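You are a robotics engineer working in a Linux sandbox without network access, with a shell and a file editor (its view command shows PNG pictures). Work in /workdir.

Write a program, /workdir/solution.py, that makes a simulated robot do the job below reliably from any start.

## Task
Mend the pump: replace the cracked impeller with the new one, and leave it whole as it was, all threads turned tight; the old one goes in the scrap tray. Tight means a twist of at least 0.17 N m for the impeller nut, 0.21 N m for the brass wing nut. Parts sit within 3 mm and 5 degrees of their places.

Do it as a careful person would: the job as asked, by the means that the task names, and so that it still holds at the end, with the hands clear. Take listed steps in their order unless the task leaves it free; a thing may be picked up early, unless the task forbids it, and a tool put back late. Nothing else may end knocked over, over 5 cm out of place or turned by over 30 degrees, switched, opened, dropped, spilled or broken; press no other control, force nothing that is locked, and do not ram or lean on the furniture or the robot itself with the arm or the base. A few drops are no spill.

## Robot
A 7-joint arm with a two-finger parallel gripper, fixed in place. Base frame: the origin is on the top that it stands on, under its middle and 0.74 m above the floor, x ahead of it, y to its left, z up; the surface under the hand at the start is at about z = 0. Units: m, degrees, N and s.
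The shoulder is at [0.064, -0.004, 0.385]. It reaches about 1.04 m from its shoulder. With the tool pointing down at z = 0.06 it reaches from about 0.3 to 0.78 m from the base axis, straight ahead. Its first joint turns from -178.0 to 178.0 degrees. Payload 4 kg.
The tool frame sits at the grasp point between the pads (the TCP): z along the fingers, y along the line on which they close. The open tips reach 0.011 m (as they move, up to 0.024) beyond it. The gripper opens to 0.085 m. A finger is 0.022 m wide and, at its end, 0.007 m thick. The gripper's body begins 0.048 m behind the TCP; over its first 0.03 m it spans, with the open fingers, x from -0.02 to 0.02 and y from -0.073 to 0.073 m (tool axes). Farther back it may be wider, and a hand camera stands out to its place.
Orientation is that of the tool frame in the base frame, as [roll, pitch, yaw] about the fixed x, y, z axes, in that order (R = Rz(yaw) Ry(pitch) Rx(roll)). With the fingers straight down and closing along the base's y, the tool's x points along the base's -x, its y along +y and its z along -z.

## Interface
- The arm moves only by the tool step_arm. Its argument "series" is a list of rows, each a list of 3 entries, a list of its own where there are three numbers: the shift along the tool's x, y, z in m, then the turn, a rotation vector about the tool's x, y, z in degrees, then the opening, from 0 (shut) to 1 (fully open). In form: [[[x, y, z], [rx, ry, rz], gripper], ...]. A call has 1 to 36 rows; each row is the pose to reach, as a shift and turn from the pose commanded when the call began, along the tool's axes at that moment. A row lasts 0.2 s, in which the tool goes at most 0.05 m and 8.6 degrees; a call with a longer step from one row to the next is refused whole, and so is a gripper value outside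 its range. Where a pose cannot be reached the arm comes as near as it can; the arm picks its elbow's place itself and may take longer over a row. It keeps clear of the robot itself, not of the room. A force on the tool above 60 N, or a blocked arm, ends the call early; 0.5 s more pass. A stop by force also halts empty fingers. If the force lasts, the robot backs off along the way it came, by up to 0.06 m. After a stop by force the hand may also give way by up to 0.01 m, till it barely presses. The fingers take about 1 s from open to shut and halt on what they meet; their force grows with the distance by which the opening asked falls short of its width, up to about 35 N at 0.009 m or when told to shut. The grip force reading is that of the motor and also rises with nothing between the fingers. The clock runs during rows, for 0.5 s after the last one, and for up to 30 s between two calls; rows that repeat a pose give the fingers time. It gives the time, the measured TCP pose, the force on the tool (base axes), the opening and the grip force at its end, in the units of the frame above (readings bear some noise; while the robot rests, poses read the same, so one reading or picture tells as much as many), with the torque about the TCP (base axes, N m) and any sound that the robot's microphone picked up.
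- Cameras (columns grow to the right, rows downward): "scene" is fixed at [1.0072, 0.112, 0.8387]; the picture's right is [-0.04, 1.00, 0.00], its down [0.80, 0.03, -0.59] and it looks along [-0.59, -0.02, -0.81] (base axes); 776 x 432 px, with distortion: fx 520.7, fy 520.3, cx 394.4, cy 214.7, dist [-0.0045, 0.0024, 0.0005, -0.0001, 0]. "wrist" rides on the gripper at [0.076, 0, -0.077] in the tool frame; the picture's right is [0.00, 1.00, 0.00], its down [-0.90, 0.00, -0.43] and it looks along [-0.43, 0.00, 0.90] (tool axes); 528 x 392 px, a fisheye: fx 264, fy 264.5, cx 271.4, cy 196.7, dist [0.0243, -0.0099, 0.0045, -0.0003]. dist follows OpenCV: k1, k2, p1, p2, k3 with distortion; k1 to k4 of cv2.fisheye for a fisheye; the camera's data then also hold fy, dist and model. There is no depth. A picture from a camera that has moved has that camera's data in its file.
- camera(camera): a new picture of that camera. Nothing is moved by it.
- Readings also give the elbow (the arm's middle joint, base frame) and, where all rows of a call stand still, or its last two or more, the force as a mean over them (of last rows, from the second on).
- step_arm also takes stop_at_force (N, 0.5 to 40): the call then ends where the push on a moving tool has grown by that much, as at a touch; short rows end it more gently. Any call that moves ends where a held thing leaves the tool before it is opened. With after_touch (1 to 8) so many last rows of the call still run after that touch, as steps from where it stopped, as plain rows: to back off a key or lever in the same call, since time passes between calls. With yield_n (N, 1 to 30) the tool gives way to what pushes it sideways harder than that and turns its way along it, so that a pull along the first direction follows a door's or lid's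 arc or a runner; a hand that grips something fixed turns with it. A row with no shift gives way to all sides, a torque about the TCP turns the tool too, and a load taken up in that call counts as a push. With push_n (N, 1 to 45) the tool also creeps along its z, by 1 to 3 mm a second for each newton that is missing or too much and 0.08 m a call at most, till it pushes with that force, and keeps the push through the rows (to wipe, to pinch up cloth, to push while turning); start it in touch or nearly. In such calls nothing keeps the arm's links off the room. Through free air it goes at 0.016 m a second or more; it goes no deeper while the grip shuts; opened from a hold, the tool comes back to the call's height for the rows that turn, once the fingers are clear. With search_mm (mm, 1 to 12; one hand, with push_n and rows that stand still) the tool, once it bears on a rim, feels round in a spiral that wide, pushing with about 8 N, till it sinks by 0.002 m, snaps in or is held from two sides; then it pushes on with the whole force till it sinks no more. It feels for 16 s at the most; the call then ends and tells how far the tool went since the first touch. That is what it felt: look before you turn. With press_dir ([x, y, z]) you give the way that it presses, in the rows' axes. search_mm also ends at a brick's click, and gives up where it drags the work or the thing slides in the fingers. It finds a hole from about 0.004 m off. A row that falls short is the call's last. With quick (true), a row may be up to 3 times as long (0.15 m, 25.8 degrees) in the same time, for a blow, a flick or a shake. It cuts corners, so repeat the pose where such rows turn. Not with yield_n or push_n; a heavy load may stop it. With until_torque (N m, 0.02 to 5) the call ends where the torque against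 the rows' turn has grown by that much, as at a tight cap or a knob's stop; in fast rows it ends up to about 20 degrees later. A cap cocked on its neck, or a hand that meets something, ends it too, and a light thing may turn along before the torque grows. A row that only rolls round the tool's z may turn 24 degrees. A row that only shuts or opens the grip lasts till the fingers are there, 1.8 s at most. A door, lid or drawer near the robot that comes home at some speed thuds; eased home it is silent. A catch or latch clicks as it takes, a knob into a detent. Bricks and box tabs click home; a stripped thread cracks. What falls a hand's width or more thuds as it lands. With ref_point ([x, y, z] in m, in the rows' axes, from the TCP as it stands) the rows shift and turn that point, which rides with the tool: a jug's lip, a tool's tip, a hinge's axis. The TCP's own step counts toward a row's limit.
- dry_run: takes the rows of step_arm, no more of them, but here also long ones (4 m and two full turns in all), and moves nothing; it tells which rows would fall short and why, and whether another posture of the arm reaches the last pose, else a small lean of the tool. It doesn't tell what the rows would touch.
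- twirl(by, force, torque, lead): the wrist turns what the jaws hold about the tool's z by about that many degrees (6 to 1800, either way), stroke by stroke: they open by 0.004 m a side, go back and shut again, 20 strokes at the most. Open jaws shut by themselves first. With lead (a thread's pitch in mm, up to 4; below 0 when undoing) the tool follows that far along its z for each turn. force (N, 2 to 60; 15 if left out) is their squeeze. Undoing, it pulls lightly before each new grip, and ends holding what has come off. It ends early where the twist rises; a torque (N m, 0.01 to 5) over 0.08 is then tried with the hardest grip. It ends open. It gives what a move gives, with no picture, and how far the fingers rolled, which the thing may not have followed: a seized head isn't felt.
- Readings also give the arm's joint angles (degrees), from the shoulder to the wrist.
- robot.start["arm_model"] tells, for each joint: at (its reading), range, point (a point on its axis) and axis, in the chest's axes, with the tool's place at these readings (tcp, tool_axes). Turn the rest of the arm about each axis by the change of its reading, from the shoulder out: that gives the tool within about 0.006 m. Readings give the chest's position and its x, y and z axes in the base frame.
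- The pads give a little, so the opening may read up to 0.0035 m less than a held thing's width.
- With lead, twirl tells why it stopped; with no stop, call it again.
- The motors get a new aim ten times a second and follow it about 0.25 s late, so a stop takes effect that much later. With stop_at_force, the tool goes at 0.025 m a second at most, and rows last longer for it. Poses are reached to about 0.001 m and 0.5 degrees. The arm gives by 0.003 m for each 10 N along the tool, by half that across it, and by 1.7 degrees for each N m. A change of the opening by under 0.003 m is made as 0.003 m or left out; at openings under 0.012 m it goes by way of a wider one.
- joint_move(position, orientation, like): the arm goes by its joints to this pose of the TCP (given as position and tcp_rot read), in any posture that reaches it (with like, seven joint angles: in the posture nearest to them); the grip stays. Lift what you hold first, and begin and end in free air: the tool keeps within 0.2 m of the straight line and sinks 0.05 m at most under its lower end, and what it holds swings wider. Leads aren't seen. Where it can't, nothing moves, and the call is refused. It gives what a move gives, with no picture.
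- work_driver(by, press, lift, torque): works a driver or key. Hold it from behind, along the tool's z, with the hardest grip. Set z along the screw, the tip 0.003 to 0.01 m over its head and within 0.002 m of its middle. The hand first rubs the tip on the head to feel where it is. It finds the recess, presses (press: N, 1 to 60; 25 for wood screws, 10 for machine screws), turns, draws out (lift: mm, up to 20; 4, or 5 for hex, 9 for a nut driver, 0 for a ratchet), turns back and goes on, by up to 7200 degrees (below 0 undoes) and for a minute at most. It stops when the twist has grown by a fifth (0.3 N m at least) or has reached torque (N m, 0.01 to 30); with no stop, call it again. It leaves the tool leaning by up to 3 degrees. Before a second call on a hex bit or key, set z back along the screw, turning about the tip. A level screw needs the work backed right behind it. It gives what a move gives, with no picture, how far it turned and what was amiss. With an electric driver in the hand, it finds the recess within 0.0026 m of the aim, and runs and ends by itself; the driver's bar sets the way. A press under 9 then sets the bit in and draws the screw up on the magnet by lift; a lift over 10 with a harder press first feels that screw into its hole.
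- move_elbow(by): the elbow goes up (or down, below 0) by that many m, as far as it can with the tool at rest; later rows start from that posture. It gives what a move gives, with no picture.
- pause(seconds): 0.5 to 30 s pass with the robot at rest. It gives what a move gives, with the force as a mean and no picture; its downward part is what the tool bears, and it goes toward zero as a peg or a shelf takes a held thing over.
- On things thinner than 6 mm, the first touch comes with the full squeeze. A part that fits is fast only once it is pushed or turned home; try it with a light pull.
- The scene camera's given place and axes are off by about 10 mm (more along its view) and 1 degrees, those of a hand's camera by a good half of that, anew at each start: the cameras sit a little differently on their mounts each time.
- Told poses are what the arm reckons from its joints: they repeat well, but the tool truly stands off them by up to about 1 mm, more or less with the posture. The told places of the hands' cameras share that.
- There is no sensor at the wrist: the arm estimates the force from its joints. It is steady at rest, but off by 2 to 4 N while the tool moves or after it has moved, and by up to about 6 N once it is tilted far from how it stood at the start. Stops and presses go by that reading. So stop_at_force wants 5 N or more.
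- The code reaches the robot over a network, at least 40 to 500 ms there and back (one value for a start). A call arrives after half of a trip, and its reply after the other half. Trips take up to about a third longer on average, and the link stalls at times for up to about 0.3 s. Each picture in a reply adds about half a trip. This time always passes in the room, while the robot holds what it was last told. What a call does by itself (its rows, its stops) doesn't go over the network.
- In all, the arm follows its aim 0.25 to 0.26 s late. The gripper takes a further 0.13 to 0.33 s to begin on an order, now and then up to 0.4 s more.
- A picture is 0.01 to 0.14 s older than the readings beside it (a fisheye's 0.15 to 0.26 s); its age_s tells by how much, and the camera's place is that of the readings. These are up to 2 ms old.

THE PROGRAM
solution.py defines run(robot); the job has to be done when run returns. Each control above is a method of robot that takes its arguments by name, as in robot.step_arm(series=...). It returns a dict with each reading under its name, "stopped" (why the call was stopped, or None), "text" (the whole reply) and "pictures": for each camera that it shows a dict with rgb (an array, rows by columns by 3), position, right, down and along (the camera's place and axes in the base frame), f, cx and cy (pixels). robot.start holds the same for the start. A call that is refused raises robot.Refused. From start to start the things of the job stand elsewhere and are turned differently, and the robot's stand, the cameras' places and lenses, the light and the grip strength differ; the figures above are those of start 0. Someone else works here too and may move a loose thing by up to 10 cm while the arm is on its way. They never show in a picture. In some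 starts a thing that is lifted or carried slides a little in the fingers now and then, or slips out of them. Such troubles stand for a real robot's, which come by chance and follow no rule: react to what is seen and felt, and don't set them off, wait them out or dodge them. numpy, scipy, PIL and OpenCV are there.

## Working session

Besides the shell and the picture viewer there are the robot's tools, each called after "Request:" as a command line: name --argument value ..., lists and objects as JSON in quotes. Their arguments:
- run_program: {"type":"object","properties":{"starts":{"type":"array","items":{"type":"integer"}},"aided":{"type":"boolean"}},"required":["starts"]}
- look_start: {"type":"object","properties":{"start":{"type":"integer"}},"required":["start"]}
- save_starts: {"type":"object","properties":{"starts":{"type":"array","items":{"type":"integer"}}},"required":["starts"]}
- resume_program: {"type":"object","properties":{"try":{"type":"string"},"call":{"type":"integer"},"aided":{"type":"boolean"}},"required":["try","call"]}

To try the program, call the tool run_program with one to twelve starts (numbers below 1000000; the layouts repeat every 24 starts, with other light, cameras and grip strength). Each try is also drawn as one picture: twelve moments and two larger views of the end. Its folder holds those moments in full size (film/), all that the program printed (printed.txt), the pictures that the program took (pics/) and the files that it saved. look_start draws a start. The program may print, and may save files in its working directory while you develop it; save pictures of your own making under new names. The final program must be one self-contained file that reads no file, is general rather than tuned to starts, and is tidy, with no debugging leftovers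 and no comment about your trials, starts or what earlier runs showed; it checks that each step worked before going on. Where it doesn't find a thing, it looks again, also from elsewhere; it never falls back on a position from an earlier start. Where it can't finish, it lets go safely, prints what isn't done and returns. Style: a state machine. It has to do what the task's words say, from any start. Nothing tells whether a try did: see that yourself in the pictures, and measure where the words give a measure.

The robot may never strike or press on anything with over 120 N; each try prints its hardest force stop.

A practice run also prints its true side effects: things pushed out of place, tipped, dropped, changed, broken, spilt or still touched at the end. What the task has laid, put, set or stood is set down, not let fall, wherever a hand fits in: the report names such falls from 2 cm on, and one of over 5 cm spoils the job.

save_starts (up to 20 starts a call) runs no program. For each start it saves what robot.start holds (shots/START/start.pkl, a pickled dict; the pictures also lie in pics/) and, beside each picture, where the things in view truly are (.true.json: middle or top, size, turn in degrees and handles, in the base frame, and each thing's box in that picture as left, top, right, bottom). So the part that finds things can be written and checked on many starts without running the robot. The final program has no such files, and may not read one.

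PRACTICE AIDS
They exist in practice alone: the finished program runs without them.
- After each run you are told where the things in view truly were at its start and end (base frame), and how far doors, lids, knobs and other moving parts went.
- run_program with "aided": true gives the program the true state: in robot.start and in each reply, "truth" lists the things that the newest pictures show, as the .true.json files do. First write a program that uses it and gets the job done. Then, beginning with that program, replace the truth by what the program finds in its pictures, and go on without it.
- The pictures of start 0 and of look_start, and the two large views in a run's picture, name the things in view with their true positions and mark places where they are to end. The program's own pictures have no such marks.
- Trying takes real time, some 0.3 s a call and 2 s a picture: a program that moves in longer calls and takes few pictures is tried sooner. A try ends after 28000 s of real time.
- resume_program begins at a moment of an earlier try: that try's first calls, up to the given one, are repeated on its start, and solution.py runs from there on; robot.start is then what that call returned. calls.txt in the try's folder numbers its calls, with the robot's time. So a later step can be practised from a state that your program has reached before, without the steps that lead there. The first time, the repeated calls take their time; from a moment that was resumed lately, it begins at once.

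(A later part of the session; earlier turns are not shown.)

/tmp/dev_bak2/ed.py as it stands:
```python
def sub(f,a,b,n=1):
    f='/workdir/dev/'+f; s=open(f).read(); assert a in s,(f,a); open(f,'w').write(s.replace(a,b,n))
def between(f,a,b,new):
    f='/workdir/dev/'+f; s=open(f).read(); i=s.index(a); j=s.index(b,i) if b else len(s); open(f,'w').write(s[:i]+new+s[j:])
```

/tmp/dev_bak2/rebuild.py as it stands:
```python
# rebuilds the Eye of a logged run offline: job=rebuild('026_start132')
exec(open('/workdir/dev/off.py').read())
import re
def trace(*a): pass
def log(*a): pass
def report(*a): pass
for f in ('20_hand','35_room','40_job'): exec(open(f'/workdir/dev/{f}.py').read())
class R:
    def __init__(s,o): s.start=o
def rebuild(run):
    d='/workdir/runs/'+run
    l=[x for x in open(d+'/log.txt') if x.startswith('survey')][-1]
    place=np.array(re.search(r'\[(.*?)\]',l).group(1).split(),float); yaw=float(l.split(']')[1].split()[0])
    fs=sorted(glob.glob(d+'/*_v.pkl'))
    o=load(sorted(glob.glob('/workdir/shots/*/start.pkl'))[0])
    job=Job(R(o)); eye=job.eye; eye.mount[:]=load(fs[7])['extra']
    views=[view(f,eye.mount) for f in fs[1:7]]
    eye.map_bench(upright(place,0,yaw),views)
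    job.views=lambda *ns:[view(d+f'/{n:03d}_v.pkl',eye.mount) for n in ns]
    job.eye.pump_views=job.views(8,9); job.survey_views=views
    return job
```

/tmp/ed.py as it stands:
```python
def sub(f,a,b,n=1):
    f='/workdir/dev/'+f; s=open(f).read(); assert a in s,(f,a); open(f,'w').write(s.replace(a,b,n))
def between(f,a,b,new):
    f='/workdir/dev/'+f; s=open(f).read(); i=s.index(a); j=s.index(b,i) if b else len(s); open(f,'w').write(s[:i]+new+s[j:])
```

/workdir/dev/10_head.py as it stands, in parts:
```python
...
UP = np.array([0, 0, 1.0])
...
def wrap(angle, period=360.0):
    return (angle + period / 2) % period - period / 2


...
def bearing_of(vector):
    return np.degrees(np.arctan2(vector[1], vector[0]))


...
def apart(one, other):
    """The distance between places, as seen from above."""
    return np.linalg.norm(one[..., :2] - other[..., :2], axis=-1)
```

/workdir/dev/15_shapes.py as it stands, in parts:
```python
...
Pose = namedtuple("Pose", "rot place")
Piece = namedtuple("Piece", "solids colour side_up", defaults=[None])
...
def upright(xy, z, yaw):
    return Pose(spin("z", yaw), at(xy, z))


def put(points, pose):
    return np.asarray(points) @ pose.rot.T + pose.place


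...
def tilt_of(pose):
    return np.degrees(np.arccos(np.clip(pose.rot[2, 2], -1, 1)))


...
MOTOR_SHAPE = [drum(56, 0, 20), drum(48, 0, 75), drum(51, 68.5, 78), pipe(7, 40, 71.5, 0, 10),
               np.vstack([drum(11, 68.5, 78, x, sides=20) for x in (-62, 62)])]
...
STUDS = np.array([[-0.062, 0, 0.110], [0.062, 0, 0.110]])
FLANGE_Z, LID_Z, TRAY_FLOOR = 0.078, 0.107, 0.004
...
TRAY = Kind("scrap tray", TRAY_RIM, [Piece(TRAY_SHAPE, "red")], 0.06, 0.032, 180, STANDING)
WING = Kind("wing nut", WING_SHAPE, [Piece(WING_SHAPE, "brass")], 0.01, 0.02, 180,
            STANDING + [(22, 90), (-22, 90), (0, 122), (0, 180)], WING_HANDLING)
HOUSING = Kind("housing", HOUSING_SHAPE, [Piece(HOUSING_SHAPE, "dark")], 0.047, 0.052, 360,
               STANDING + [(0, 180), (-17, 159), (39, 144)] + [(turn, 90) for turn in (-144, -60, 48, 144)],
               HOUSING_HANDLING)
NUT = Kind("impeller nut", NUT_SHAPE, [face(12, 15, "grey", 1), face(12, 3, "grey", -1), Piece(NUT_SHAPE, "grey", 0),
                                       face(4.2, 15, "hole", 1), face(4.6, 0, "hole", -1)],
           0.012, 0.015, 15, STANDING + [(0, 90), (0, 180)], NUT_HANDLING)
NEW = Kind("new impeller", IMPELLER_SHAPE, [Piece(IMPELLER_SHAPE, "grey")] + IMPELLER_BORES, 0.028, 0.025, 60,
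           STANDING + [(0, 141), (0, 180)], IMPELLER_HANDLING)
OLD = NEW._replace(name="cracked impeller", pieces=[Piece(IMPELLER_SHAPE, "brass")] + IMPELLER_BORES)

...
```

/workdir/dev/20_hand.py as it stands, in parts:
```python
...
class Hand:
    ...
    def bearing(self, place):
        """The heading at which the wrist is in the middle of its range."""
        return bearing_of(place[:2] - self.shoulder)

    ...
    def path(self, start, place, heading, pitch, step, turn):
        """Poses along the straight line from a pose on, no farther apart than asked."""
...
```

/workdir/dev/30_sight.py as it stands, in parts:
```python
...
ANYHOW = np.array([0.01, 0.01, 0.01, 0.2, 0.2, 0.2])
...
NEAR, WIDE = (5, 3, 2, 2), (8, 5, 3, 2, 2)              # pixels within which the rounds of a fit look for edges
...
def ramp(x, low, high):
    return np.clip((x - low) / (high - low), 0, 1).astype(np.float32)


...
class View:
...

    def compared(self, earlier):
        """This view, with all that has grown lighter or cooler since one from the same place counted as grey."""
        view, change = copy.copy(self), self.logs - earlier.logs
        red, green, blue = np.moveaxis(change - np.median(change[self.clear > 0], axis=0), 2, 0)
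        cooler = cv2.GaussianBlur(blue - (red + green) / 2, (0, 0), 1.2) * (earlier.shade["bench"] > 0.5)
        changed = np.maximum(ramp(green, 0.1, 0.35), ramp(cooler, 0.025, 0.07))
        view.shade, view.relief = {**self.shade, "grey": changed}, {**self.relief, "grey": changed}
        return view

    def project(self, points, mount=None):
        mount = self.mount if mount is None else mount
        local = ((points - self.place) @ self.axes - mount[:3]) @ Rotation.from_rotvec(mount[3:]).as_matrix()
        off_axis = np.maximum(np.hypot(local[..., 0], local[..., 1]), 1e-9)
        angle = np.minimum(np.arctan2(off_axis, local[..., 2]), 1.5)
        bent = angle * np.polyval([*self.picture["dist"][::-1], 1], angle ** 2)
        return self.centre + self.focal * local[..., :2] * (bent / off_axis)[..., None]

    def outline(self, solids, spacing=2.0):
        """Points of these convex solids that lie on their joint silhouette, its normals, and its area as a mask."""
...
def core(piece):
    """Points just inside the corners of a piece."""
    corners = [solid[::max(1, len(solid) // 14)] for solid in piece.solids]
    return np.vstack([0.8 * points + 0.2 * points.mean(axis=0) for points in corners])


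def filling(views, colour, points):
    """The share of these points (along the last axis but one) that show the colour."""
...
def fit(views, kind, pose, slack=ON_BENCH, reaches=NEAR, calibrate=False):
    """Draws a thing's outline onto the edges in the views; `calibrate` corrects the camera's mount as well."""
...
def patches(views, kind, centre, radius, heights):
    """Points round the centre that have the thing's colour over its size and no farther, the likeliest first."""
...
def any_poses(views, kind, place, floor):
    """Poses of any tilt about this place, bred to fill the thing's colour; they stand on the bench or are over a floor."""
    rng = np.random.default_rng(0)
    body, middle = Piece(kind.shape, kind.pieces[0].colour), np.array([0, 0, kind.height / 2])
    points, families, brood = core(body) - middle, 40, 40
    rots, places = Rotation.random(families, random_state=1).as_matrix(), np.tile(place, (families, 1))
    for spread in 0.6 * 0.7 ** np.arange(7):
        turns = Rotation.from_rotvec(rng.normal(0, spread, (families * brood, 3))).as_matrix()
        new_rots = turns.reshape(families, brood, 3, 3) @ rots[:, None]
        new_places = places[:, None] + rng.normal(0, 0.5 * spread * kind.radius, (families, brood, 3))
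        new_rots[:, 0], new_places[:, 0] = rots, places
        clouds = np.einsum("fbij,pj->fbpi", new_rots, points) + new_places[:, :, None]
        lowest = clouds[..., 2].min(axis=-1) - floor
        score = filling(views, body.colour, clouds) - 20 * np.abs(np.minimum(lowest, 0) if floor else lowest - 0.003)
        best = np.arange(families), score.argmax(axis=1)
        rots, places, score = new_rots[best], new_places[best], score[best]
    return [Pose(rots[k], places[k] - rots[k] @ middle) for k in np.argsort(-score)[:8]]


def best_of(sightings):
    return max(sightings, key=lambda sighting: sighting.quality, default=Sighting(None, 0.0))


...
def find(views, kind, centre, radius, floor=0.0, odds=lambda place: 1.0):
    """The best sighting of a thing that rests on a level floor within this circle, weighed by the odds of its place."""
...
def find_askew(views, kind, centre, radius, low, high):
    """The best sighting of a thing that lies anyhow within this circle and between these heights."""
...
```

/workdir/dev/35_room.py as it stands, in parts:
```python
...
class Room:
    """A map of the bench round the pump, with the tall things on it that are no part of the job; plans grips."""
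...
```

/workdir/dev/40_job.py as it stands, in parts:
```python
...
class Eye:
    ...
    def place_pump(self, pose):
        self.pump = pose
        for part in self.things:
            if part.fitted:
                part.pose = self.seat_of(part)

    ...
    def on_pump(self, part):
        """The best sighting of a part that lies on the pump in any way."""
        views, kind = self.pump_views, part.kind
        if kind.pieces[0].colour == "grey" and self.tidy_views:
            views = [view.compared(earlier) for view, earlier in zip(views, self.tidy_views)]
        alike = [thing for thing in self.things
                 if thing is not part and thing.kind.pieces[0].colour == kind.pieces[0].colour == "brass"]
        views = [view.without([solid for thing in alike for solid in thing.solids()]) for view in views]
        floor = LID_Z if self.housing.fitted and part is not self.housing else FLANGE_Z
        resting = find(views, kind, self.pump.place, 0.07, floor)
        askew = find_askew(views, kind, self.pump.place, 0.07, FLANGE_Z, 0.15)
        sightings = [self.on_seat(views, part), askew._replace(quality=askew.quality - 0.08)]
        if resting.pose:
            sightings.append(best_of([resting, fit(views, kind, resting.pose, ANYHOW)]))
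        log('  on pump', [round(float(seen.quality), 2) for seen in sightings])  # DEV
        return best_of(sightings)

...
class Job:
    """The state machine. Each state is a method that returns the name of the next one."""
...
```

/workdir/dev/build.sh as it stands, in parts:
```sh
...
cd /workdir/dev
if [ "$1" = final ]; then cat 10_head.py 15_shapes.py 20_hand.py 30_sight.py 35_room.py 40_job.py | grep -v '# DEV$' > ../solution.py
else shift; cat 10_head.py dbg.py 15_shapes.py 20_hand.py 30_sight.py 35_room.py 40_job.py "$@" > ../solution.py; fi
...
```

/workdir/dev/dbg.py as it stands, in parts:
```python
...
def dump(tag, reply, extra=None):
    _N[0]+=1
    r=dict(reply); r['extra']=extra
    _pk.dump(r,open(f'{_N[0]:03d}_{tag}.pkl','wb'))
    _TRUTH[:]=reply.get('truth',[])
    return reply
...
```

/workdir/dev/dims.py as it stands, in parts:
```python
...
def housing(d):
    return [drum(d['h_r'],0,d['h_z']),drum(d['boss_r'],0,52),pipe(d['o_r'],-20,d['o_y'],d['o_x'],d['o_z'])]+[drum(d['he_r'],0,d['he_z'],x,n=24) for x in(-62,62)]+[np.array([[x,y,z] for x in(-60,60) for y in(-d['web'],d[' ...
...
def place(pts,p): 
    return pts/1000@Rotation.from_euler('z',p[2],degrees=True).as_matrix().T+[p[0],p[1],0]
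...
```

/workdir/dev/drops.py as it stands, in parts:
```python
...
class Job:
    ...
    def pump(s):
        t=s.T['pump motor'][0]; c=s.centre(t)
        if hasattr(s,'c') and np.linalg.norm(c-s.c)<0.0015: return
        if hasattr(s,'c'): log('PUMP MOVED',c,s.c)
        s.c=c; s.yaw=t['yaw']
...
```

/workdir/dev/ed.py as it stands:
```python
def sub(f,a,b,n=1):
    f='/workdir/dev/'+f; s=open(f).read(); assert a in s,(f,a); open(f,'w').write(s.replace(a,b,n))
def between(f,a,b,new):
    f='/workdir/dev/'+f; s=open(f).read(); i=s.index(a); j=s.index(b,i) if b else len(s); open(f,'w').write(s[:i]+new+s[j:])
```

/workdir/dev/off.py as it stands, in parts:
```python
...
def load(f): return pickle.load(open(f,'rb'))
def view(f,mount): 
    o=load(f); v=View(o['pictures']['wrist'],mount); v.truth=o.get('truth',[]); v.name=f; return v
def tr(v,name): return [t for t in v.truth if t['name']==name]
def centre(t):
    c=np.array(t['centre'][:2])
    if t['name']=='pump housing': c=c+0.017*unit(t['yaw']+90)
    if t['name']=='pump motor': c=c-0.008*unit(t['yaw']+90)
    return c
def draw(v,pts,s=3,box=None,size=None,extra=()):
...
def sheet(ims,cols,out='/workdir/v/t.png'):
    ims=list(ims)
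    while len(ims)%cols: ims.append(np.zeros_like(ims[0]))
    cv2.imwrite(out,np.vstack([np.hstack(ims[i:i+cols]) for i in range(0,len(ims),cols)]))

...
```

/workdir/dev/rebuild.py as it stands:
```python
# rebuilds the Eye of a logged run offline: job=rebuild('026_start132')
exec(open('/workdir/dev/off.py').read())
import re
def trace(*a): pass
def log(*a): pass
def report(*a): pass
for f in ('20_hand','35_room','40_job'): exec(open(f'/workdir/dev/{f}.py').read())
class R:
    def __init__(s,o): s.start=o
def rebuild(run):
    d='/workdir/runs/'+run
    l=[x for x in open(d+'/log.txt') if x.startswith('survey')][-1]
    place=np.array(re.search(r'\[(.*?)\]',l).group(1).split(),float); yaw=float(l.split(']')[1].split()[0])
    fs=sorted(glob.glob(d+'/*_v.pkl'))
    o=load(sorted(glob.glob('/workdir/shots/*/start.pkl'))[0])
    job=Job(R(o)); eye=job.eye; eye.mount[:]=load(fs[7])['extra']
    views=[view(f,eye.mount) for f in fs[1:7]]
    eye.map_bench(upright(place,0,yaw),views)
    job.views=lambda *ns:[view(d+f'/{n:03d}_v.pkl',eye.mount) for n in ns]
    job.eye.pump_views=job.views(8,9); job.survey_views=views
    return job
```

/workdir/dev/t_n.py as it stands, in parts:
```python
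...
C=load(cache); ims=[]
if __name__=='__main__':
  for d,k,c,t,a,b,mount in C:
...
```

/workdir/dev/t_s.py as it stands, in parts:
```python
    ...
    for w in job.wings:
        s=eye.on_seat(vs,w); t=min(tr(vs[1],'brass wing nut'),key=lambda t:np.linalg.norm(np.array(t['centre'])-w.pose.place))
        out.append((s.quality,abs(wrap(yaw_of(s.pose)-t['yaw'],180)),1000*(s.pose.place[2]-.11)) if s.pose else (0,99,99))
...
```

```bash
cd /workdir; cat >> dev/rebuild.py <<'E'
def tcp_of(v):
    y=v.axes[:,0]; z=-.43*v.axes[:,1]+.903*v.axes[:,2]; x=np.cross(y,z); return v.place-.076*x+.077*z
def over(run,job,P,r=.01):
    out=[]
    for f in sorted(glob.glob('/workdir/runs/'+run+'/*_v.pkl')):
        p=load(f)['pictures']['wrist']; v=type('V',(),dict(place=np.array(p['position']),axes=np.column_stack([p[k] for k in ('right','down','along')])))
        if apart(tcp_of(v),P)<r: out.append(int(os.path.basename(f)[:3]))
    return out
E
cat > /tmp/t5.py <<'E'
exec(open('/workdir/dev/rebuild.py').read())
ims=[]
for run,name in (('029_start158','pump housing'),('029_start164','pump housing'),('029_start167','impeller')):
    job=rebuild(run); P=job.eye.pump.place; ns=over(run,job,P); print(ns)
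    for v in job.views(*ns[-2:]):
        print(tr(v,name))
        c=v.project(P+.09*UP); ims.append(draw(v,P[None],box=(c,110),size=440))
sheet([ims[i] for i in (0,2,4,1,3,5)],3)
E
OMP_NUM_THREADS=1 python3 /tmp/t5.py
```

```text
[2, 3, 4, 5, 6, 7, 8, 9, 10, 11, 22, 23, 26, 27, 30, 31, 34, 35, 62, 63, 90, 91, 118, 119, 146, 147, 176, 177]
[{'name': 'pump housing', 'centre': [0.323, 0.422, 0.098], 'size': [0.145, 0.128, 0.052], 'yaw': 178.0, 'tilt': 84, 'foot_top_z': [0.023, 0.172]}]
[{'name': 'pump housing', 'centre': [0.323, 0.422, 0.098], 'size': [0.145, 0.128, 0.052], 'yaw': 178.0, 'tilt': 84, 'foot_top_z': [0.023, 0.172]}]
[2, 3, 4, 5, 6, 7, 8, 9, 20, 21, 24, 25, 26, 27, 32, 33, 36, 37, 38, 39, 57, 58, 80, 81, 101, 102, 124, 125, 143, 144]
[{'name': 'pump housing', 'centre': [0.289, 0.407, 0.104], 'size': [0.145, 0.128, 0.052], 'yaw': 46.0, 'tilt': 31, 'foot_top_z': [0.048, 0.16]}]
[{'name': 'pump housing', 'centre': [0.289, 0.407, 0.104], 'size': [0.145, 0.128, 0.052], 'yaw': 46.0, 'tilt': 31, 'foot_top_z': [0.048, 0.16]}]
[2, 4, 5, 6, 7, 8, 9, 12, 13, 24, 25, 28, 29, 50, 51, 54, 55, 56, 57, 64, 65, 70, 71, 74, 75, 86, 87, 94, 95, 98, 99, 112, 113, 126, 127, 140, 141, 154, 155, 168, 169]
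[{'name': 'impeller', 'centre': [0.272, 0.46, 0.104], 'size': [0.056, 0.056, 0.025], 'yaw': 11.0, 'tilt': 18, 'foot_top_z': [0.08, 0.128]}]
[{'name': 'impeller', 'centre': [0.272, 0.46, 0.104], 'size': [0.056, 0.056, 0.025], 'yaw': 11.0, 'tilt': 18, 'foot_top_z': [0.08, 0.128]}]
```

View /workdir/v/t.png

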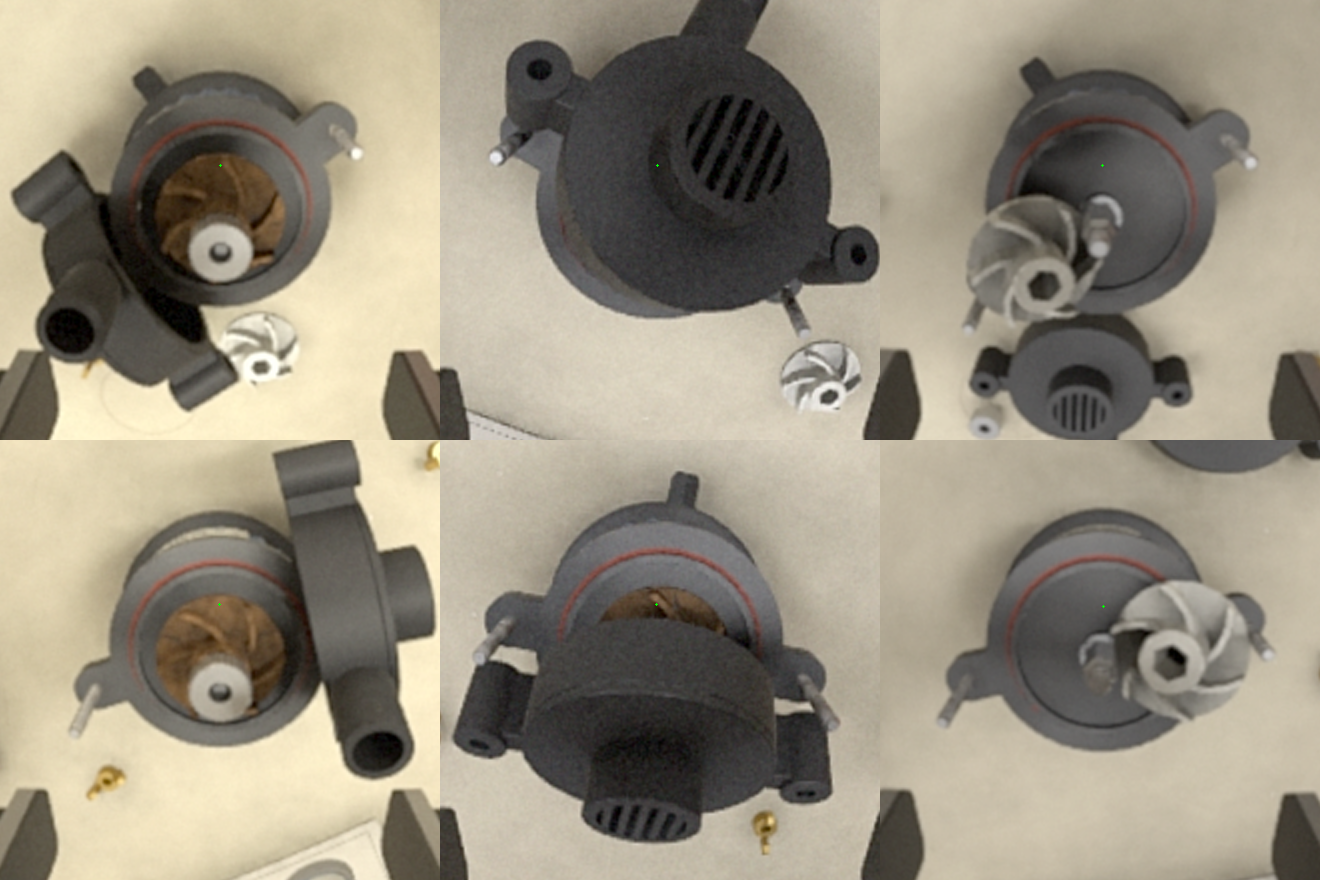

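```bash
cd /workdir; cat > dev/t_top.py <<'E'
exec(open('/workdir/dev/rebuild.py').read())
NAMES={'wing nut':'brass wing nut','housing':'pump housing','new impeller':'impeller','impeller nut':'impeller nut','cracked impeller':'cracked impeller'}
def gather():
    out=[]
    for d in sorted(glob.glob('/workdir/runs/0[23][0-9]_*')):
        run=d.split('/')[-1]
        if int(run[:3])<26 or not os.path.exists(d+'/log.txt'): continue
        try: job=rebuild(run)
        except Exception as e: print(run,e); continue
        P=job.eye.pump; ns=over(run,job,P.place,.004); pairs=[]
        for n in ns:
            if n>7 and n+1 in ns and not (pairs and pairs[-1]==n-1): pairs.append(n)
        last=None; seen=set()
        for n in pairs:
            T={}
            for k in (n,n+1):
                for t in load(f'{d}/{k:03d}_v.pkl').get('truth',[]): T[t['name'],tuple(t.get('centre',()))]=t
            odd=[]; fitted=[]
            for t in T.values():
                if t['name'] not in NAMES.values(): continue
                c=np.array(t['centre']); 
                if t['name']=='pump housing': seat=put([0,-.017,0],P)
                elif 'wing' in t['name']: seat=min(put(STUDS,P),key=lambda s:apart(s,c))
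                else: seat=P.place
                if c[2]>.055 and apart(c,P.place)<.12:
                    (fitted if apart(c,seat)<.004 and (t.get('tilt') or 0)<6 else odd).append(t)
            if not odd: last=n
            for t in odd:
                key=(t['name'],tuple(np.round(t['centre'],2)))
                if key not in seen: seen.add(key); out.append(dict(run=run,n=n,tidy=last,t=t,fitted=fitted,all=list(T.values()),pump=tuple(P),mount=job.eye.mount.copy(),cells=job.eye.room.cells,walls=job.eye.room.walls))
    pickle.dump(out,open('/tmp/top.pk','wb'))
if not os.path.exists('/tmp/top.pk'): gather()
CASES=load('/tmp/top.pk')
def setup(c):
    job=Job(R(load(sorted(glob.glob('/workdir/shots/*/start.pkl'))[0]))); eye=job.eye; eye.mount[:]=c['mount']; P=Pose(*c['pump'])
    room=Room.__new__(Room); room.hand,room.centre,room.cells,room.walls=job.hand,P.place,c['cells'],c['walls']; eye.room=room
    names=[t['name'] for t in c['fitted']]; part=None
    for t in eye.things:
        nm=NAMES.get(t.kind.name); t.fitted=nm in names
        if t.kind is WING: t.fitted=any(apart(np.array(x['centre']),put(t.seat,P))<.005 for x in c['fitted'] if 'wing' in x['name'])
        if nm==c['t']['name'] and not t.fitted: part=t
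        elif not t.fitted and t.kind is not WING:
            for x in c['all']:
                if x['name']==nm and x['centre'][2]<.04: t.pose=upright(centre(x),0,x['yaw'])
    eye.place_pump(P); vs=lambda n:[view(f"/workdir/runs/{c['run']}/{k:03d}_v.pkl",eye.mount) for k in (n,n+1)]
    eye.pump_views=vs(c['n']); eye.tidy_views=vs(c['tidy']) if c['tidy'] else []
    return job,part
def err(c,part,s):
    if s.pose is None: return 'none'
    m=put([0,-.017,.026] if part.kind is HOUSING else part.kind.height/2*UP,s.pose)
    return 'q%.2f d%.0f t%.0f'%(s.quality,1000*np.linalg.norm(m-c['t']['centre']),tilt_of(s.pose))
if __name__=='__main__':
    for i,c in enumerate(CASES):
        if len(sys.argv)>1 and not any(a in c['t']['name'] for a in sys.argv[1:]): continue
        job,part=setup(c); t0=time.time(); s=job.eye.on_pump(part)
        print(i,c['run'],c['n'],c['t']['name'],c['t']['centre'][2],c['t']['tilt'],'|',err(c,part,s),'%.1fs'%(time.time()-t0),flush=True)
E
OMP_NUM_THREADS=1 timeout 570 python3 dev/t_top.py
```

```text
0 026_start135 76 impeller 0.093 11 | q0.41 d2 t9 1.1s
1 026_start137 162 cracked impeller 0.092 7 | q0.71 d1 t8 1.0s
2 026_start138 88 cracked impeller 0.092 7 | q0.72 d1 t8 1.1s
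3 026_start139 40 cracked impeller 0.102 28 | q0.67 d1 t27 0.7s
4 026_start141 48 cracked impeller 0.092 7 | q0.70 d0 t7 0.8s
5 026_start142 36 cracked impeller 0.108 56 | q0.57 d20 t126 1.2s
6 026_start143 42 impeller 0.107 87 | q0.20 d0 t84 1.2s
7 026_start143 54 impeller 0.095 142 | q0.55 d2 t142 1.2s
8 026_start149 44 cracked impeller 0.095 139 | q0.83 d2 t139 1.3s
9 027_start151 64 cracked impeller 0.095 138 | q0.84 d3 t138 1.2s
10 027_start157 26 pump housing 0.104 0 | q0.58 d1 t1 3.1s
11 027_start157 26 impeller nut 0.116 0 | q0.43 d72 t81 1.4s
12 027_start157 26 brass wing nut 0.12 0 | q0.75 d1 t3 1.4s
13 027_start157 40 cracked impeller 0.097 0 | q0.41 d1 t3 0.7s
14 027_start157 44 impeller nut 0.089 163 | q0.35 d40 t86 1.4s
15 027_start157 132 impeller 0.097 0 | q0.33 d2 t0 1.7s
16 027_start158 34 pump housing 0.065 84 | q0.16 d54 t90 2.6s
17 027_start159 38 cracked impeller 0.1 23 | q0.70 d1 t22 0.9s
18 028_start150 26 pump housing 0.104 34 | q0.62 d1 t33 2.4s
19 028_start151 52 cracked impeller 0.095 135 | q0.77 d2 t135 0.9s
20 028_start154 66 cracked impeller 0.092 7 | q0.67 d1 t7 0.6s
21 028_start155 16 pump housing 0.104 0 | q0.61 d1 t0 2.0s
22 028_start155 16 impeller nut 0.116 0 | q0.46 d86 t60 0.9s
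23 028_start155 16 brass wing nut 0.12 0 | q0.08 d131 t87 1.4s
24 028_start155 16 cracked impeller 0.097 0 | q0.00 d25 t0 0.1s
25 028_start156 38 pump housing 0.104 0 | q0.67 d1 t0 2.2s
26 028_start156 38 impeller nut 0.116 0 | q0.44 d81 t90 1.1s
27 028_start156 38 cracked impeller 0.097 0 | q0.00 d25 t0 0.1s
28 028_start159 36 cracked impeller 0.108 56 | q0.56 d1 t53 0.9s
29 028_start160 96 impeller nut 0.088 21 | q0.48 d3 t24 0.7s
30 028_start161 72 cracked impeller 0.108 53 | q0.63 d1 t53 1.0s
31 029_start154 94 cracked impeller 0.095 180 | q0.82 d2 t179 0.7s
32 029_start156 40 pump housing 0.105 31 | q0.38 d34 t30 2.5s
33 029_start156 62 pump housing 0.106 29 | q0.58 d0 t29 2.6s
34 029_start156 104 cracked impeller 0.096 11 | q0.73 d0 t11 0.6s
35 029_start158 34 pump housing 0.098 84 | q0.15 d46 t85 2.5s
36 029_start162 50 cracked impeller 0.108 55 | q0.64 d2 t55 0.9s
37 029_start163 44 pump housing 0.104 0 | q0.70 d1 t0 2.8s
38 029_start163 44 impeller nut 0.116 0 | q0.41 d72 t80 1.5s
39 029_start164 38 pump housing 0.105 31 | q0.19 d5 t3 2.7s
40 029_start164 101 pump housing 0.104 31 | q0.39 d35 t30 2.6s
41 029_start165 18 pump housing 0.104 0 | q0.57 d1 t0 2.8s
42 029_start165 18 impeller nut 0.116 0 | q0.53 d74 t85 1.2s
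43 029_start165 18 brass wing nut 0.12 0 | q0.31 d186 t60 1.8s
44 029_start165 18 cracked impeller 0.097 0 | none 0.1s
45 029_start166 58 cracked impeller 0.108 53 | q0.68 d1 t52 1.2s
46 029_start167 98 impeller 0.102 27 | q0.25 d15 t174 0.7s
47 029_start167 126 impeller 0.104 18 | q0.28 d39 t70 1.6s
48 029_start169 58 cracked impeller 0.094 144 | q0.78 d1 t141 1.2s
49 029_start169 76 impeller 0.108 56 | q0.31 d0 t57 1.1s
50 029_start169 78 impeller 0.094 143 | q0.67 d2 t146 1.2s
```

```bash
cd /workdir; cat > /tmp/t6.py <<'E'
import sys; a=sys.argv; sys.argv=['x']
exec(open('/workdir/dev/t_top.py').read().split("if __name__")[0])
def dimmed(v,solids,k):
    w=copy.copy(v); m=cv2.dilate(v.outline(solids)[2],np.ones((3,3),np.uint8)); w.shade={**v.shade,'dark':v.shade['dark']*(1-m)+m*k*np.maximum(v.shade['dark'],0)}; return w
for i in (16,18,32,33,35,39,40):
    c=CASES[i]; job,part=setup(c); eye=job.eye; views=eye.pump_views; kind=part.kind; out=[]
    motor=[put(s,eye.pump) for s in MOTOR_SHAPE]
    for k in map(float,a[1:]):
        t0=time.time(); vs=[dimmed(v,motor,k) for v in views]
        pl=patches(vs,kind,eye.pump.place,.1,np.arange(.06,.15,.017))[:2]
        ss=[fit(views,kind,p,ANYHOW,WIDE) for q in pl for p in any_poses(vs,kind,q,.001)]
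        out.append('%s %s %.0fs'%(len(pl),err(c,part,best_of(ss)),time.time()-t0))
    print(i,c['t']['tilt'],' | '.join(out),flush=True)
E
(OMP_NUM_THREADS=1 python3 /tmp/t6.py 0.3 0.5 > /tmp/a.txt 2>&1 & OMP_NUM_THREADS=1 python3 /tmp/t6.py 0.7 0.85 > /tmp/b.txt 2>&1; wait); paste /tmp/a.txt /tmp/b.txt
```

```text
16 84 1 q0.19 d10 t68 1s | 1 q0.19 d10 t68 1s	16 84 2 q0.18 d17 t105 2s | 2 q0.15 d3 t73 2s
18 34 1 q0.70 d1 t33 1s | 1 q0.70 d1 t34 1s	18 34 1 q0.70 d1 t34 1s | 1 q0.16 d28 t73 1s
32 31 2 q0.21 d17 t123 2s | 1 q0.64 d0 t31 1s	32 31 1 q0.19 d42 t115 1s | 1 q0.21 d33 t103 1s
33 29 1 q0.19 d40 t104 1s | 1 q0.19 d39 t98 1s	33 29 1 q0.19 d41 t64 1s | 1 q0.17 d30 t55 1s
35 84 1 q0.46 d36 t85 1s | 1 q0.21 d39 t75 1s	35 84 2 q0.32 d21 t100 2s | 2 q0.29 d24 t75 2s
39 31 1 q0.64 d2 t30 1s | 1 q0.64 d2 t30 1s	39 31 1 q0.64 d2 t30 1s | 1 q0.64 d2 t30 1s
40 31 1 q0.64 d1 t30 1s | 1 q0.64 d1 t31 1s	40 31 1 q0.64 d1 t31 1s | 1 q0.64 d1 t31 1s
```

```bash
cd /workdir; cat > /tmp/t6.py <<'E'
import sys; a=sys.argv; sys.argv=['x']
exec(open('/workdir/dev/t_top.py').read().split("if __name__")[0])
def dimmed(v,solids,k):
    w=copy.copy(v); m=cv2.dilate(v.outline(solids)[2],np.ones((3,3),np.uint8)); w.shade={**v.shade,'dark':v.shade['dark']*(1-m)+m*k*np.maximum(v.shade['dark'],0)}; return w
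def any_poses(views, kind, place, floor,seed,families,brood,top):
    rng = np.random.default_rng(seed)
    body, middle = Piece(kind.shape, kind.pieces[0].colour), np.array([0, 0, kind.height / 2])
    points = core(body) - middle
    rots, places = Rotation.random(families, random_state=seed).as_matrix(), np.tile(place, (families, 1))
    for spread in S0 * 0.7 ** np.arange(7):
        turns = Rotation.from_rotvec(rng.normal(0, spread, (families * brood, 3))).as_matrix()
        new_rots = turns.reshape(families, brood, 3, 3) @ rots[:, None]
        new_places = places[:, None] + rng.normal(0, 0.3/S0 * spread * kind.radius, (families, brood, 3))
        new_rots[:, 0], new_places[:, 0] = rots, places
        clouds = np.einsum("fbij,pj->fbpi", new_rots, points) + new_places[:, :, None]
        lowest = clouds[..., 2].min(axis=-1) - floor
        score = filling(views, body.colour, clouds) - 20 * np.abs(np.minimum(lowest, 0) if floor else lowest - 0.003)
        best = np.arange(families), score.argmax(axis=1)
        rots, places, score = new_rots[best], new_places[best], score[best]
    return [Pose(rots[k], places[k] - rots[k] @ middle) for k in np.argsort(-score)[:top]]
k=float(a[1]); S0=float(a[2])
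for i in (16,18,32,33,35,39):
    c=CASES[i]; job,part=setup(c); eye=job.eye; views=eye.pump_views; kind=part.kind; out=[]
    motor=[put(s,eye.pump) for s in MOTOR_SHAPE]
    for seed in range(3):
        t0=time.time(); vs=[dimmed(v,motor,k) for v in views]
        pl=patches(vs,kind,eye.pump.place,.1,np.arange(.06,.15,.017))[:1]
        ss=[fit(views,kind,p,ANYHOW,WIDE) for q in pl for p in any_poses(vs,kind,q,.001,seed,120,30,120)]
        j=int(np.argmax([s.quality for s in ss])); good=[n for n,s in enumerate(ss) if s.quality>ss[j].quality-.08]
        out.append('%s %s %.0fs'%(err(c,part,best_of(ss)),good[:4],time.time()-t0))
    print(i,c['t']['tilt'],pl.round(3),' | '.join(out),flush=True)
E
(OMP_NUM_THREADS=1 python3 /tmp/t6.py 0.4 0.6 > /tmp/a.txt 2>&1 & OMP_NUM_THREADS=1 python3 /tmp/t6.py 0.6 0.3 > /tmp/b.txt 2>&1; wait); cat /tmp/a.txt /tmp/b.txt
```

```text
16 84 [[0.317 0.413 0.077]] q0.51 d33 t84 [55, 73] 5s | q0.55 d1 t84 [78, 95, 101, 103] 5s | q0.51 d33 t84 [87, 90] 5s
18 34 [[0.557 0.125 0.111]] q0.71 d1 t34 [0, 1, 3, 5] 5s | q0.70 d1 t34 [0, 6, 9, 16] 5s | q0.71 d1 t34 [0, 2, 3, 4] 6s
32 31 [[0.352 0.496 0.128]] q0.64 d0 t31 [18, 32, 37, 46] 6s | q0.64 d0 t31 [5, 11, 17, 25] 8s | q0.64 d0 t31 [0, 7, 11, 18] 6s
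33 29 [[0.375 0.519 0.06 ]] q0.23 d17 t130 [0, 1, 2, 3] 5s | q0.20 d19 t124 [0, 1, 2, 3] 5s | q0.66 d0 t29 [68] 5s
35 84 [[0.341 0.413 0.077]] q0.52 d1 t84 [0, 1, 6, 7] 5s | q0.52 d1 t84 [0, 6, 8, 23] 6s | q0.52 d1 t84 [0, 1, 33] 5s
39 31 [[0.273 0.396 0.094]] q0.64 d2 t30 [2, 4, 12, 13] 6s | q0.64 d2 t30 [0, 9, 28, 40] 6s | q0.64 d2 t30 [2, 4, 5, 9] 6s
16 84 [[0.317 0.413 0.077]] q0.55 d1 t84 [56, 76] 6s | q0.55 d1 t84 [20, 26, 28, 51] 5s | q0.51 d33 t84 [72] 5s
18 34 [[0.557 0.125 0.111]] q0.70 d1 t34 [3, 10] 6s | q0.71 d1 t34 [1, 4, 6, 8] 6s | q0.71 d1 t34 [0, 1, 4, 5] 6s
32 31 [[0.352 0.496 0.111]] q0.64 d0 t31 [1, 2, 40, 59] 6s | q0.65 d0 t31 [29, 53, 60] 6s | q0.64 d0 t31 [3, 10] 6s
33 29 [[0.352 0.496 0.111]] q0.66 d0 t29 [2, 5, 30, 39] 6s | q0.66 d0 t29 [14, 42, 45, 51] 6s | q0.66 d0 t29 [14, 21, 37] 6s
35 84 [[0.352 0.425 0.077]] q0.49 d38 t83 [0, 3, 5] 6s | q0.52 d1 t84 [38] 6s | q0.46 d36 t84 [3, 4, 18, 39] 6s
39 31 [[0.273 0.408 0.094]] q0.64 d2 t30 [1, 2, 3, 21] 6s | q0.64 d2 t30 [0, 16, 31] 6s | q0.64 d2 t30 [0, 1, 2, 3] 6s
```

```bash
cd /workdir; cat > /tmp/t7.py <<'E'
import sys; a=sys.argv; sys.argv=['x']
exec(open('/workdir/dev/t_top.py').read().split("if __name__")[0])
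ims=[]
for i in (0,6,46,47,49):
    c=CASES[i]; job,part=setup(c); eye=job.eye; kind=part.kind
    vs=[v.compared(e) for v,e in zip(eye.pump_views,eye.tidy_views)]; print(c['n'],c['tidy'])
    for v in vs:
        cc=v.project(np.array(c['t']['centre'])); ims.append(draw(v,eye.pump.place[None],box=(cc,55),size=260))
    for v in vs:
        cc=v.project(np.array(c['t']['centre'])); w=copy.copy(v); w.picture={**v.picture,'rgb':np.repeat((v.shade['grey']*255)[...,None],3,2)}; ims.append(draw(w,eye.pump.place[None],box=(cc,55),size=260))
sheet(ims,4)
E
OMP_NUM_THREADS=1 python3 /tmp/t7.py
```

```text
76 72
42 38
98 94
126 94
76 72
```

View /workdir/v/t.png

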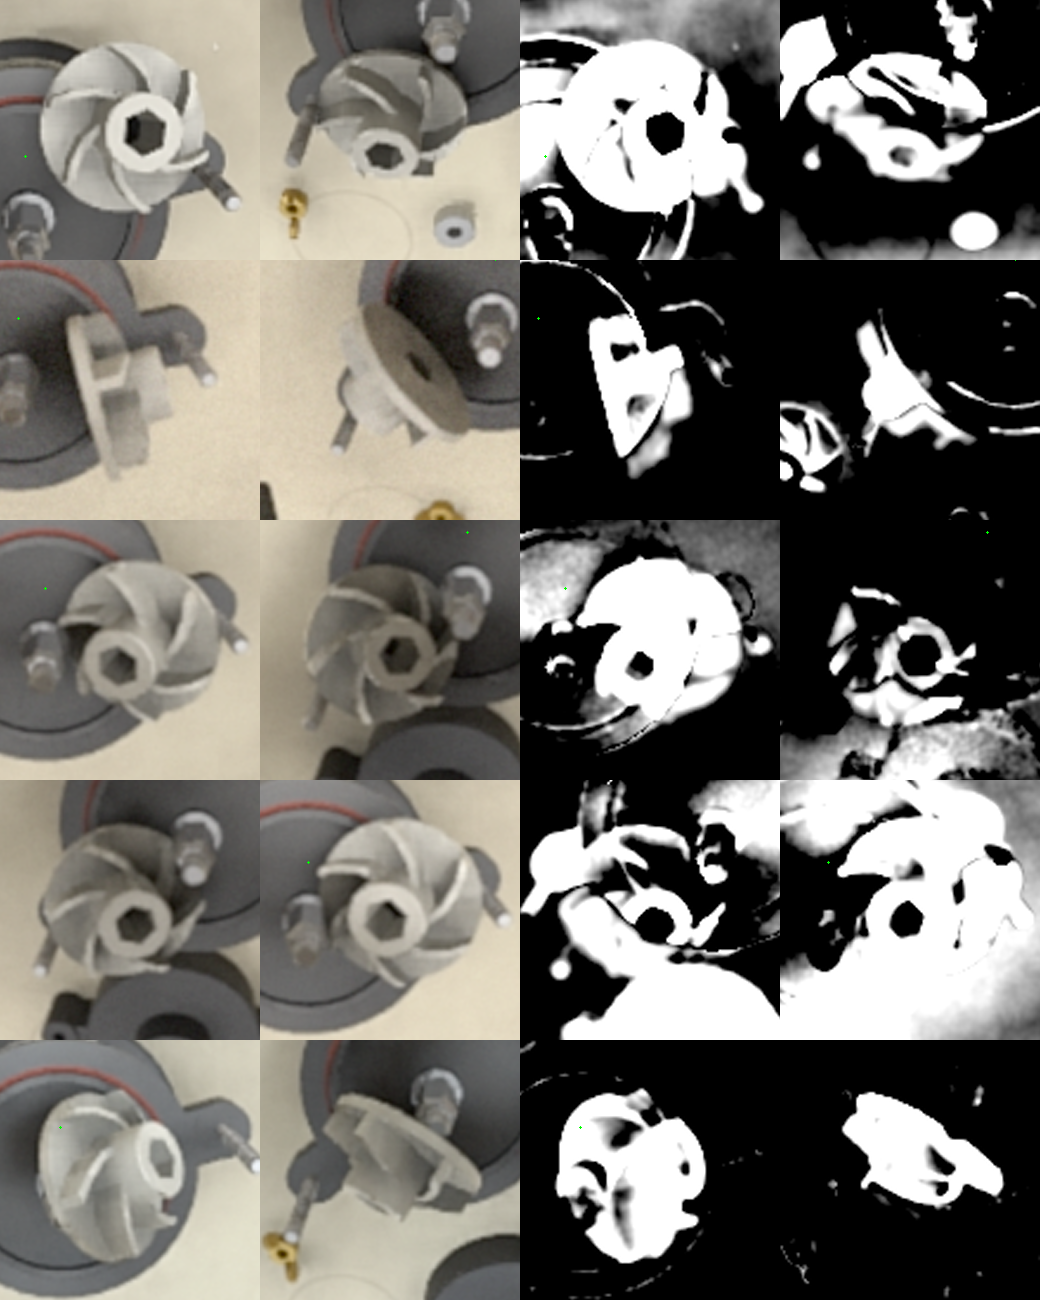

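```bash
cd /workdir; cat > /tmp/e.py <<'E'
exec(open('/workdir/dev/ed.py').read())
sub('t_top.py','''    eye.pump_views=vs(c['n'])''','''    vs0=vs; vs=lambda n:sorted(vs0(n),key=lambda v:wrap(bearing_of(v.place-P.place)-job.hand.bearing(P.place)))
    eye.pump_views=vs(c['n'])''')
sub('t_top.py','''        if len(sys.argv)>1 and''','''        if i in (10,11,12,13,14,15,21,22,23,24,25,26,27,37,38,41,42,43,44): continue
        if len(sys.argv)>1 and''')
between('30_sight.py','''    def compared(self''','''    def project(''','''    def compared(self, earlier):
        """This view, with all that has grown lighter or more neutral since one from the same place counted as grey."""
        view, change = copy.copy(self), self.logs - earlier.logs
        red, green, blue = np.moveaxis(change - np.median(change[self.clear > 0], axis=0), 2, 0)
        cooler = cv2.GaussianBlur(blue - (red + green) / 2, (0, 0), 1.2)
        neutral = np.where(earlier.shade["bench"] > 0.5, cooler, -0.7 * cooler)
        changed = np.maximum(ramp(green, 0.2, 0.45), ramp(neutral, 0.025, 0.07))
        view.shade, view.relief = {**self.shade, "grey": changed}, {**self.relief, "grey": changed}
        return view

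    def discounted(self, solids):
        """This view, with the dark of these solids counted by half."""
        view = copy.copy(self)
        view.shade = {**self.shade, "dark": self.shade["dark"] * (1 - 0.5 * self.outline(solids)[2])}
        return view

''')
E
python3 /tmp/e.py; python3 - <<'E'
s=open('/tmp/t7.py').read(); open('/tmp/t7.py','w').write(s.replace('(0,6,46,47,49)','(0,6,46,47,29)'))
E
OMP_NUM_THREADS=1 python3 /tmp/t7.py;  OMP_NUM_THREADS=1 python3 dev/t_top.py impeller | grep -v cracked
```

```text
76 72
42 38
98 94
126 94
96 92
0 026_start135 76 impeller 0.093 11 | q0.62 d2 t9 0.7s
6 026_start143 42 impeller 0.107 87 | q0.24 d12 t101 1.3s
7 026_start143 54 impeller 0.095 142 | q0.25 d17 t138 1.2s
29 028_start160 96 impeller nut 0.088 21 | q0.40 d5 t169 0.5s
46 029_start167 98 impeller 0.102 27 | q0.45 d18 t168 0.8s
47 029_start167 126 impeller 0.104 18 | q0.42 d18 t173 0.8s
49 029_start169 76 impeller 0.108 56 | q0.29 d3 t49 1.2s
50 029_start169 78 impeller 0.094 143 | q0.61 d2 t147 0.8s
```

View /workdir/v/t.png

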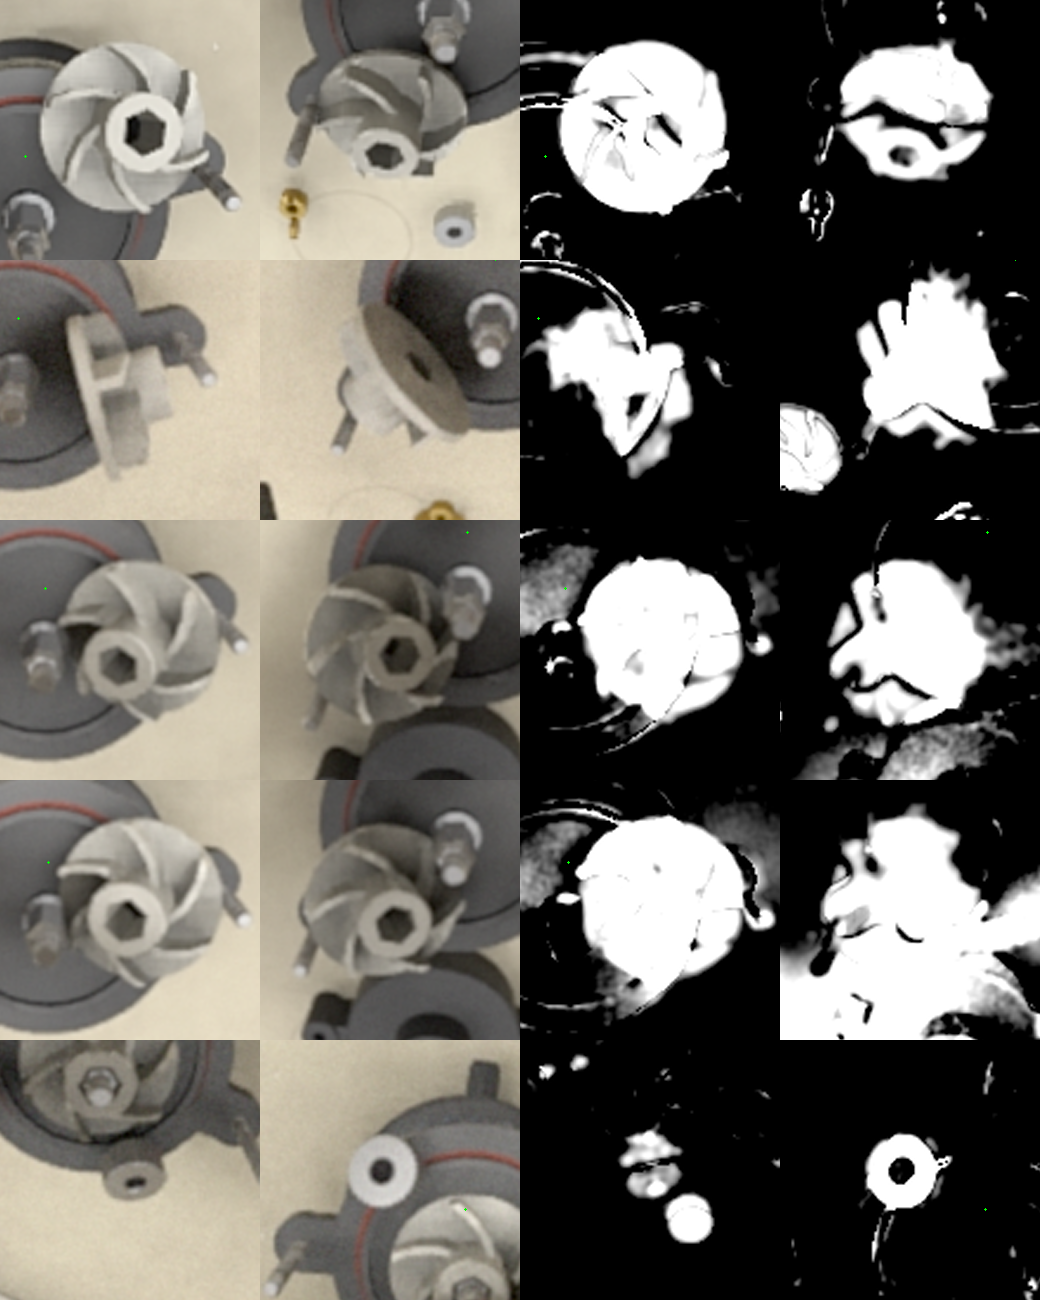

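```bash
cd /workdir; cat > /tmp/e.py <<'E'
exec(open('/workdir/dev/ed.py').read())
sub('30_sight.py','''-0.7 * cooler)''','''-cooler * ramp(green, -0.25, -0.05))''')
sub('30_sight.py','''points, families, brood = core(body) - middle, 40, 40''','''points, families, brood = core(body) - middle, 120, 30''')
sub('30_sight.py','''    for spread in 0.6 * 0.7 ** np.arange(7):''','''    for spread in 0.7 ** np.arange(7):''')
sub('30_sight.py','''rng.normal(0, spread, (families * brood, 3))''','''rng.normal(0, 0.3 * spread, (families * brood, 3))''')
sub('30_sight.py','''rng.normal(0, 0.5 * spread * kind.radius''','''rng.normal(0, 0.3 * spread * kind.radius''')
sub('30_sight.py','''np.argsort(-score)[:8]]''','''np.argsort(-score)[:60]]''')
sub('40_job.py','''        floor = LID_Z if self.housing.fitted and part is not self.housing else FLANGE_Z
        resting = find(views, kind, self.pump.place, 0.07, floor)
        askew = find_askew(views, kind, self.pump.place, 0.07, FLANGE_Z, 0.15)
''','''        floor = LID_Z if self.housing.fitted and part is not self.housing else FLANGE_Z
        resting = find(views, kind, self.pump.place, 0.07, floor)
        askew = find_askew([view.discounted([put(solid, self.pump) for solid in MOTOR_SHAPE]) for view in views],
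                           kind, self.pump.place, 0.055 + kind.radius, FLANGE_Z - 1.5 * kind.radius, 0.15)
''')
E
python3 /tmp/e.py; (OMP_NUM_THREADS=1 python3 dev/t_top.py impeller > /tmp/a.txt 2>&1 & OMP_NUM_THREADS=1 python3 dev/t_top.py housing > /tmp/b.txt 2>&1; wait); cat /tmp/a.txt /tmp/b.txt
```

```text
0 026_start135 76 impeller 0.093 11 | q0.60 d2 t10 2.1s
1 026_start137 162 cracked impeller 0.092 7 | q0.71 d1 t8 1.7s
2 026_start138 88 cracked impeller 0.092 7 | q0.72 d1 t8 1.8s
3 026_start139 40 cracked impeller 0.102 28 | q0.65 d1 t27 2.8s
4 026_start141 48 cracked impeller 0.092 7 | q0.70 d0 t7 5.5s
5 026_start142 36 cracked impeller 0.108 56 | q0.66 d1 t57 4.7s
6 026_start143 42 impeller 0.107 87 | q0.27 d2 t81 3.9s
7 026_start143 54 impeller 0.095 142 | q0.59 d2 t144 4.4s
8 026_start149 44 cracked impeller 0.095 139 | q0.83 d2 t139 4.2s
9 027_start151 64 cracked impeller 0.095 138 | q0.84 d3 t138 3.5s
17 027_start159 38 cracked impeller 0.1 23 | q0.70 d1 t22 4.2s
19 028_start151 52 cracked impeller 0.095 135 | q0.77 d2 t135 4.8s
20 028_start154 66 cracked impeller 0.092 7 | q0.67 d1 t7 4.3s
28 028_start159 36 cracked impeller 0.108 56 | q0.57 d1 t53 4.9s
29 028_start160 96 impeller nut 0.088 21 | q0.44 d4 t20 3.8s
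30 028_start161 72 cracked impeller 0.108 53 | q0.63 d1 t53 4.5s
31 029_start154 94 cracked impeller 0.095 180 | q0.82 d2 t179 4.9s
34 029_start156 104 cracked impeller 0.096 11 | q0.73 d0 t11 4.8s
36 029_start162 50 cracked impeller 0.108 55 | q0.64 d2 t55 3.6s
45 029_start166 58 cracked impeller 0.108 53 | q0.68 d1 t52 6.7s
46 029_start167 98 impeller 0.102 27 | q0.35 d2 t26 3.4s
47 029_start167 126 impeller 0.104 18 | q0.35 d19 t168 4.8s
48 029_start169 58 cracked impeller 0.094 144 | q0.78 d1 t141 4.0s
49 029_start169 76 impeller 0.108 56 | q0.36 d4 t49 5.0s
50 029_start169 78 impeller 0.094 143 | q0.66 d2 t148 3.9s
16 027_start158 34 pump housing 0.065 84 | q0.31 d33 t86 4.8s
18 028_start150 26 pump housing 0.104 34 | q0.50 d1 t34 4.6s
32 029_start156 40 pump housing 0.105 31 | q0.43 d0 t31 7.3s
33 029_start156 62 pump housing 0.106 29 | q0.46 d0 t28 7.6s
35 029_start158 34 pump housing 0.098 84 | q0.41 d2 t84 7.3s
39 029_start164 38 pump housing 0.105 31 | q0.45 d2 t30 8.9s
40 029_start164 101 pump housing 0.104 31 | q0.45 d1 t31 10.9s
```

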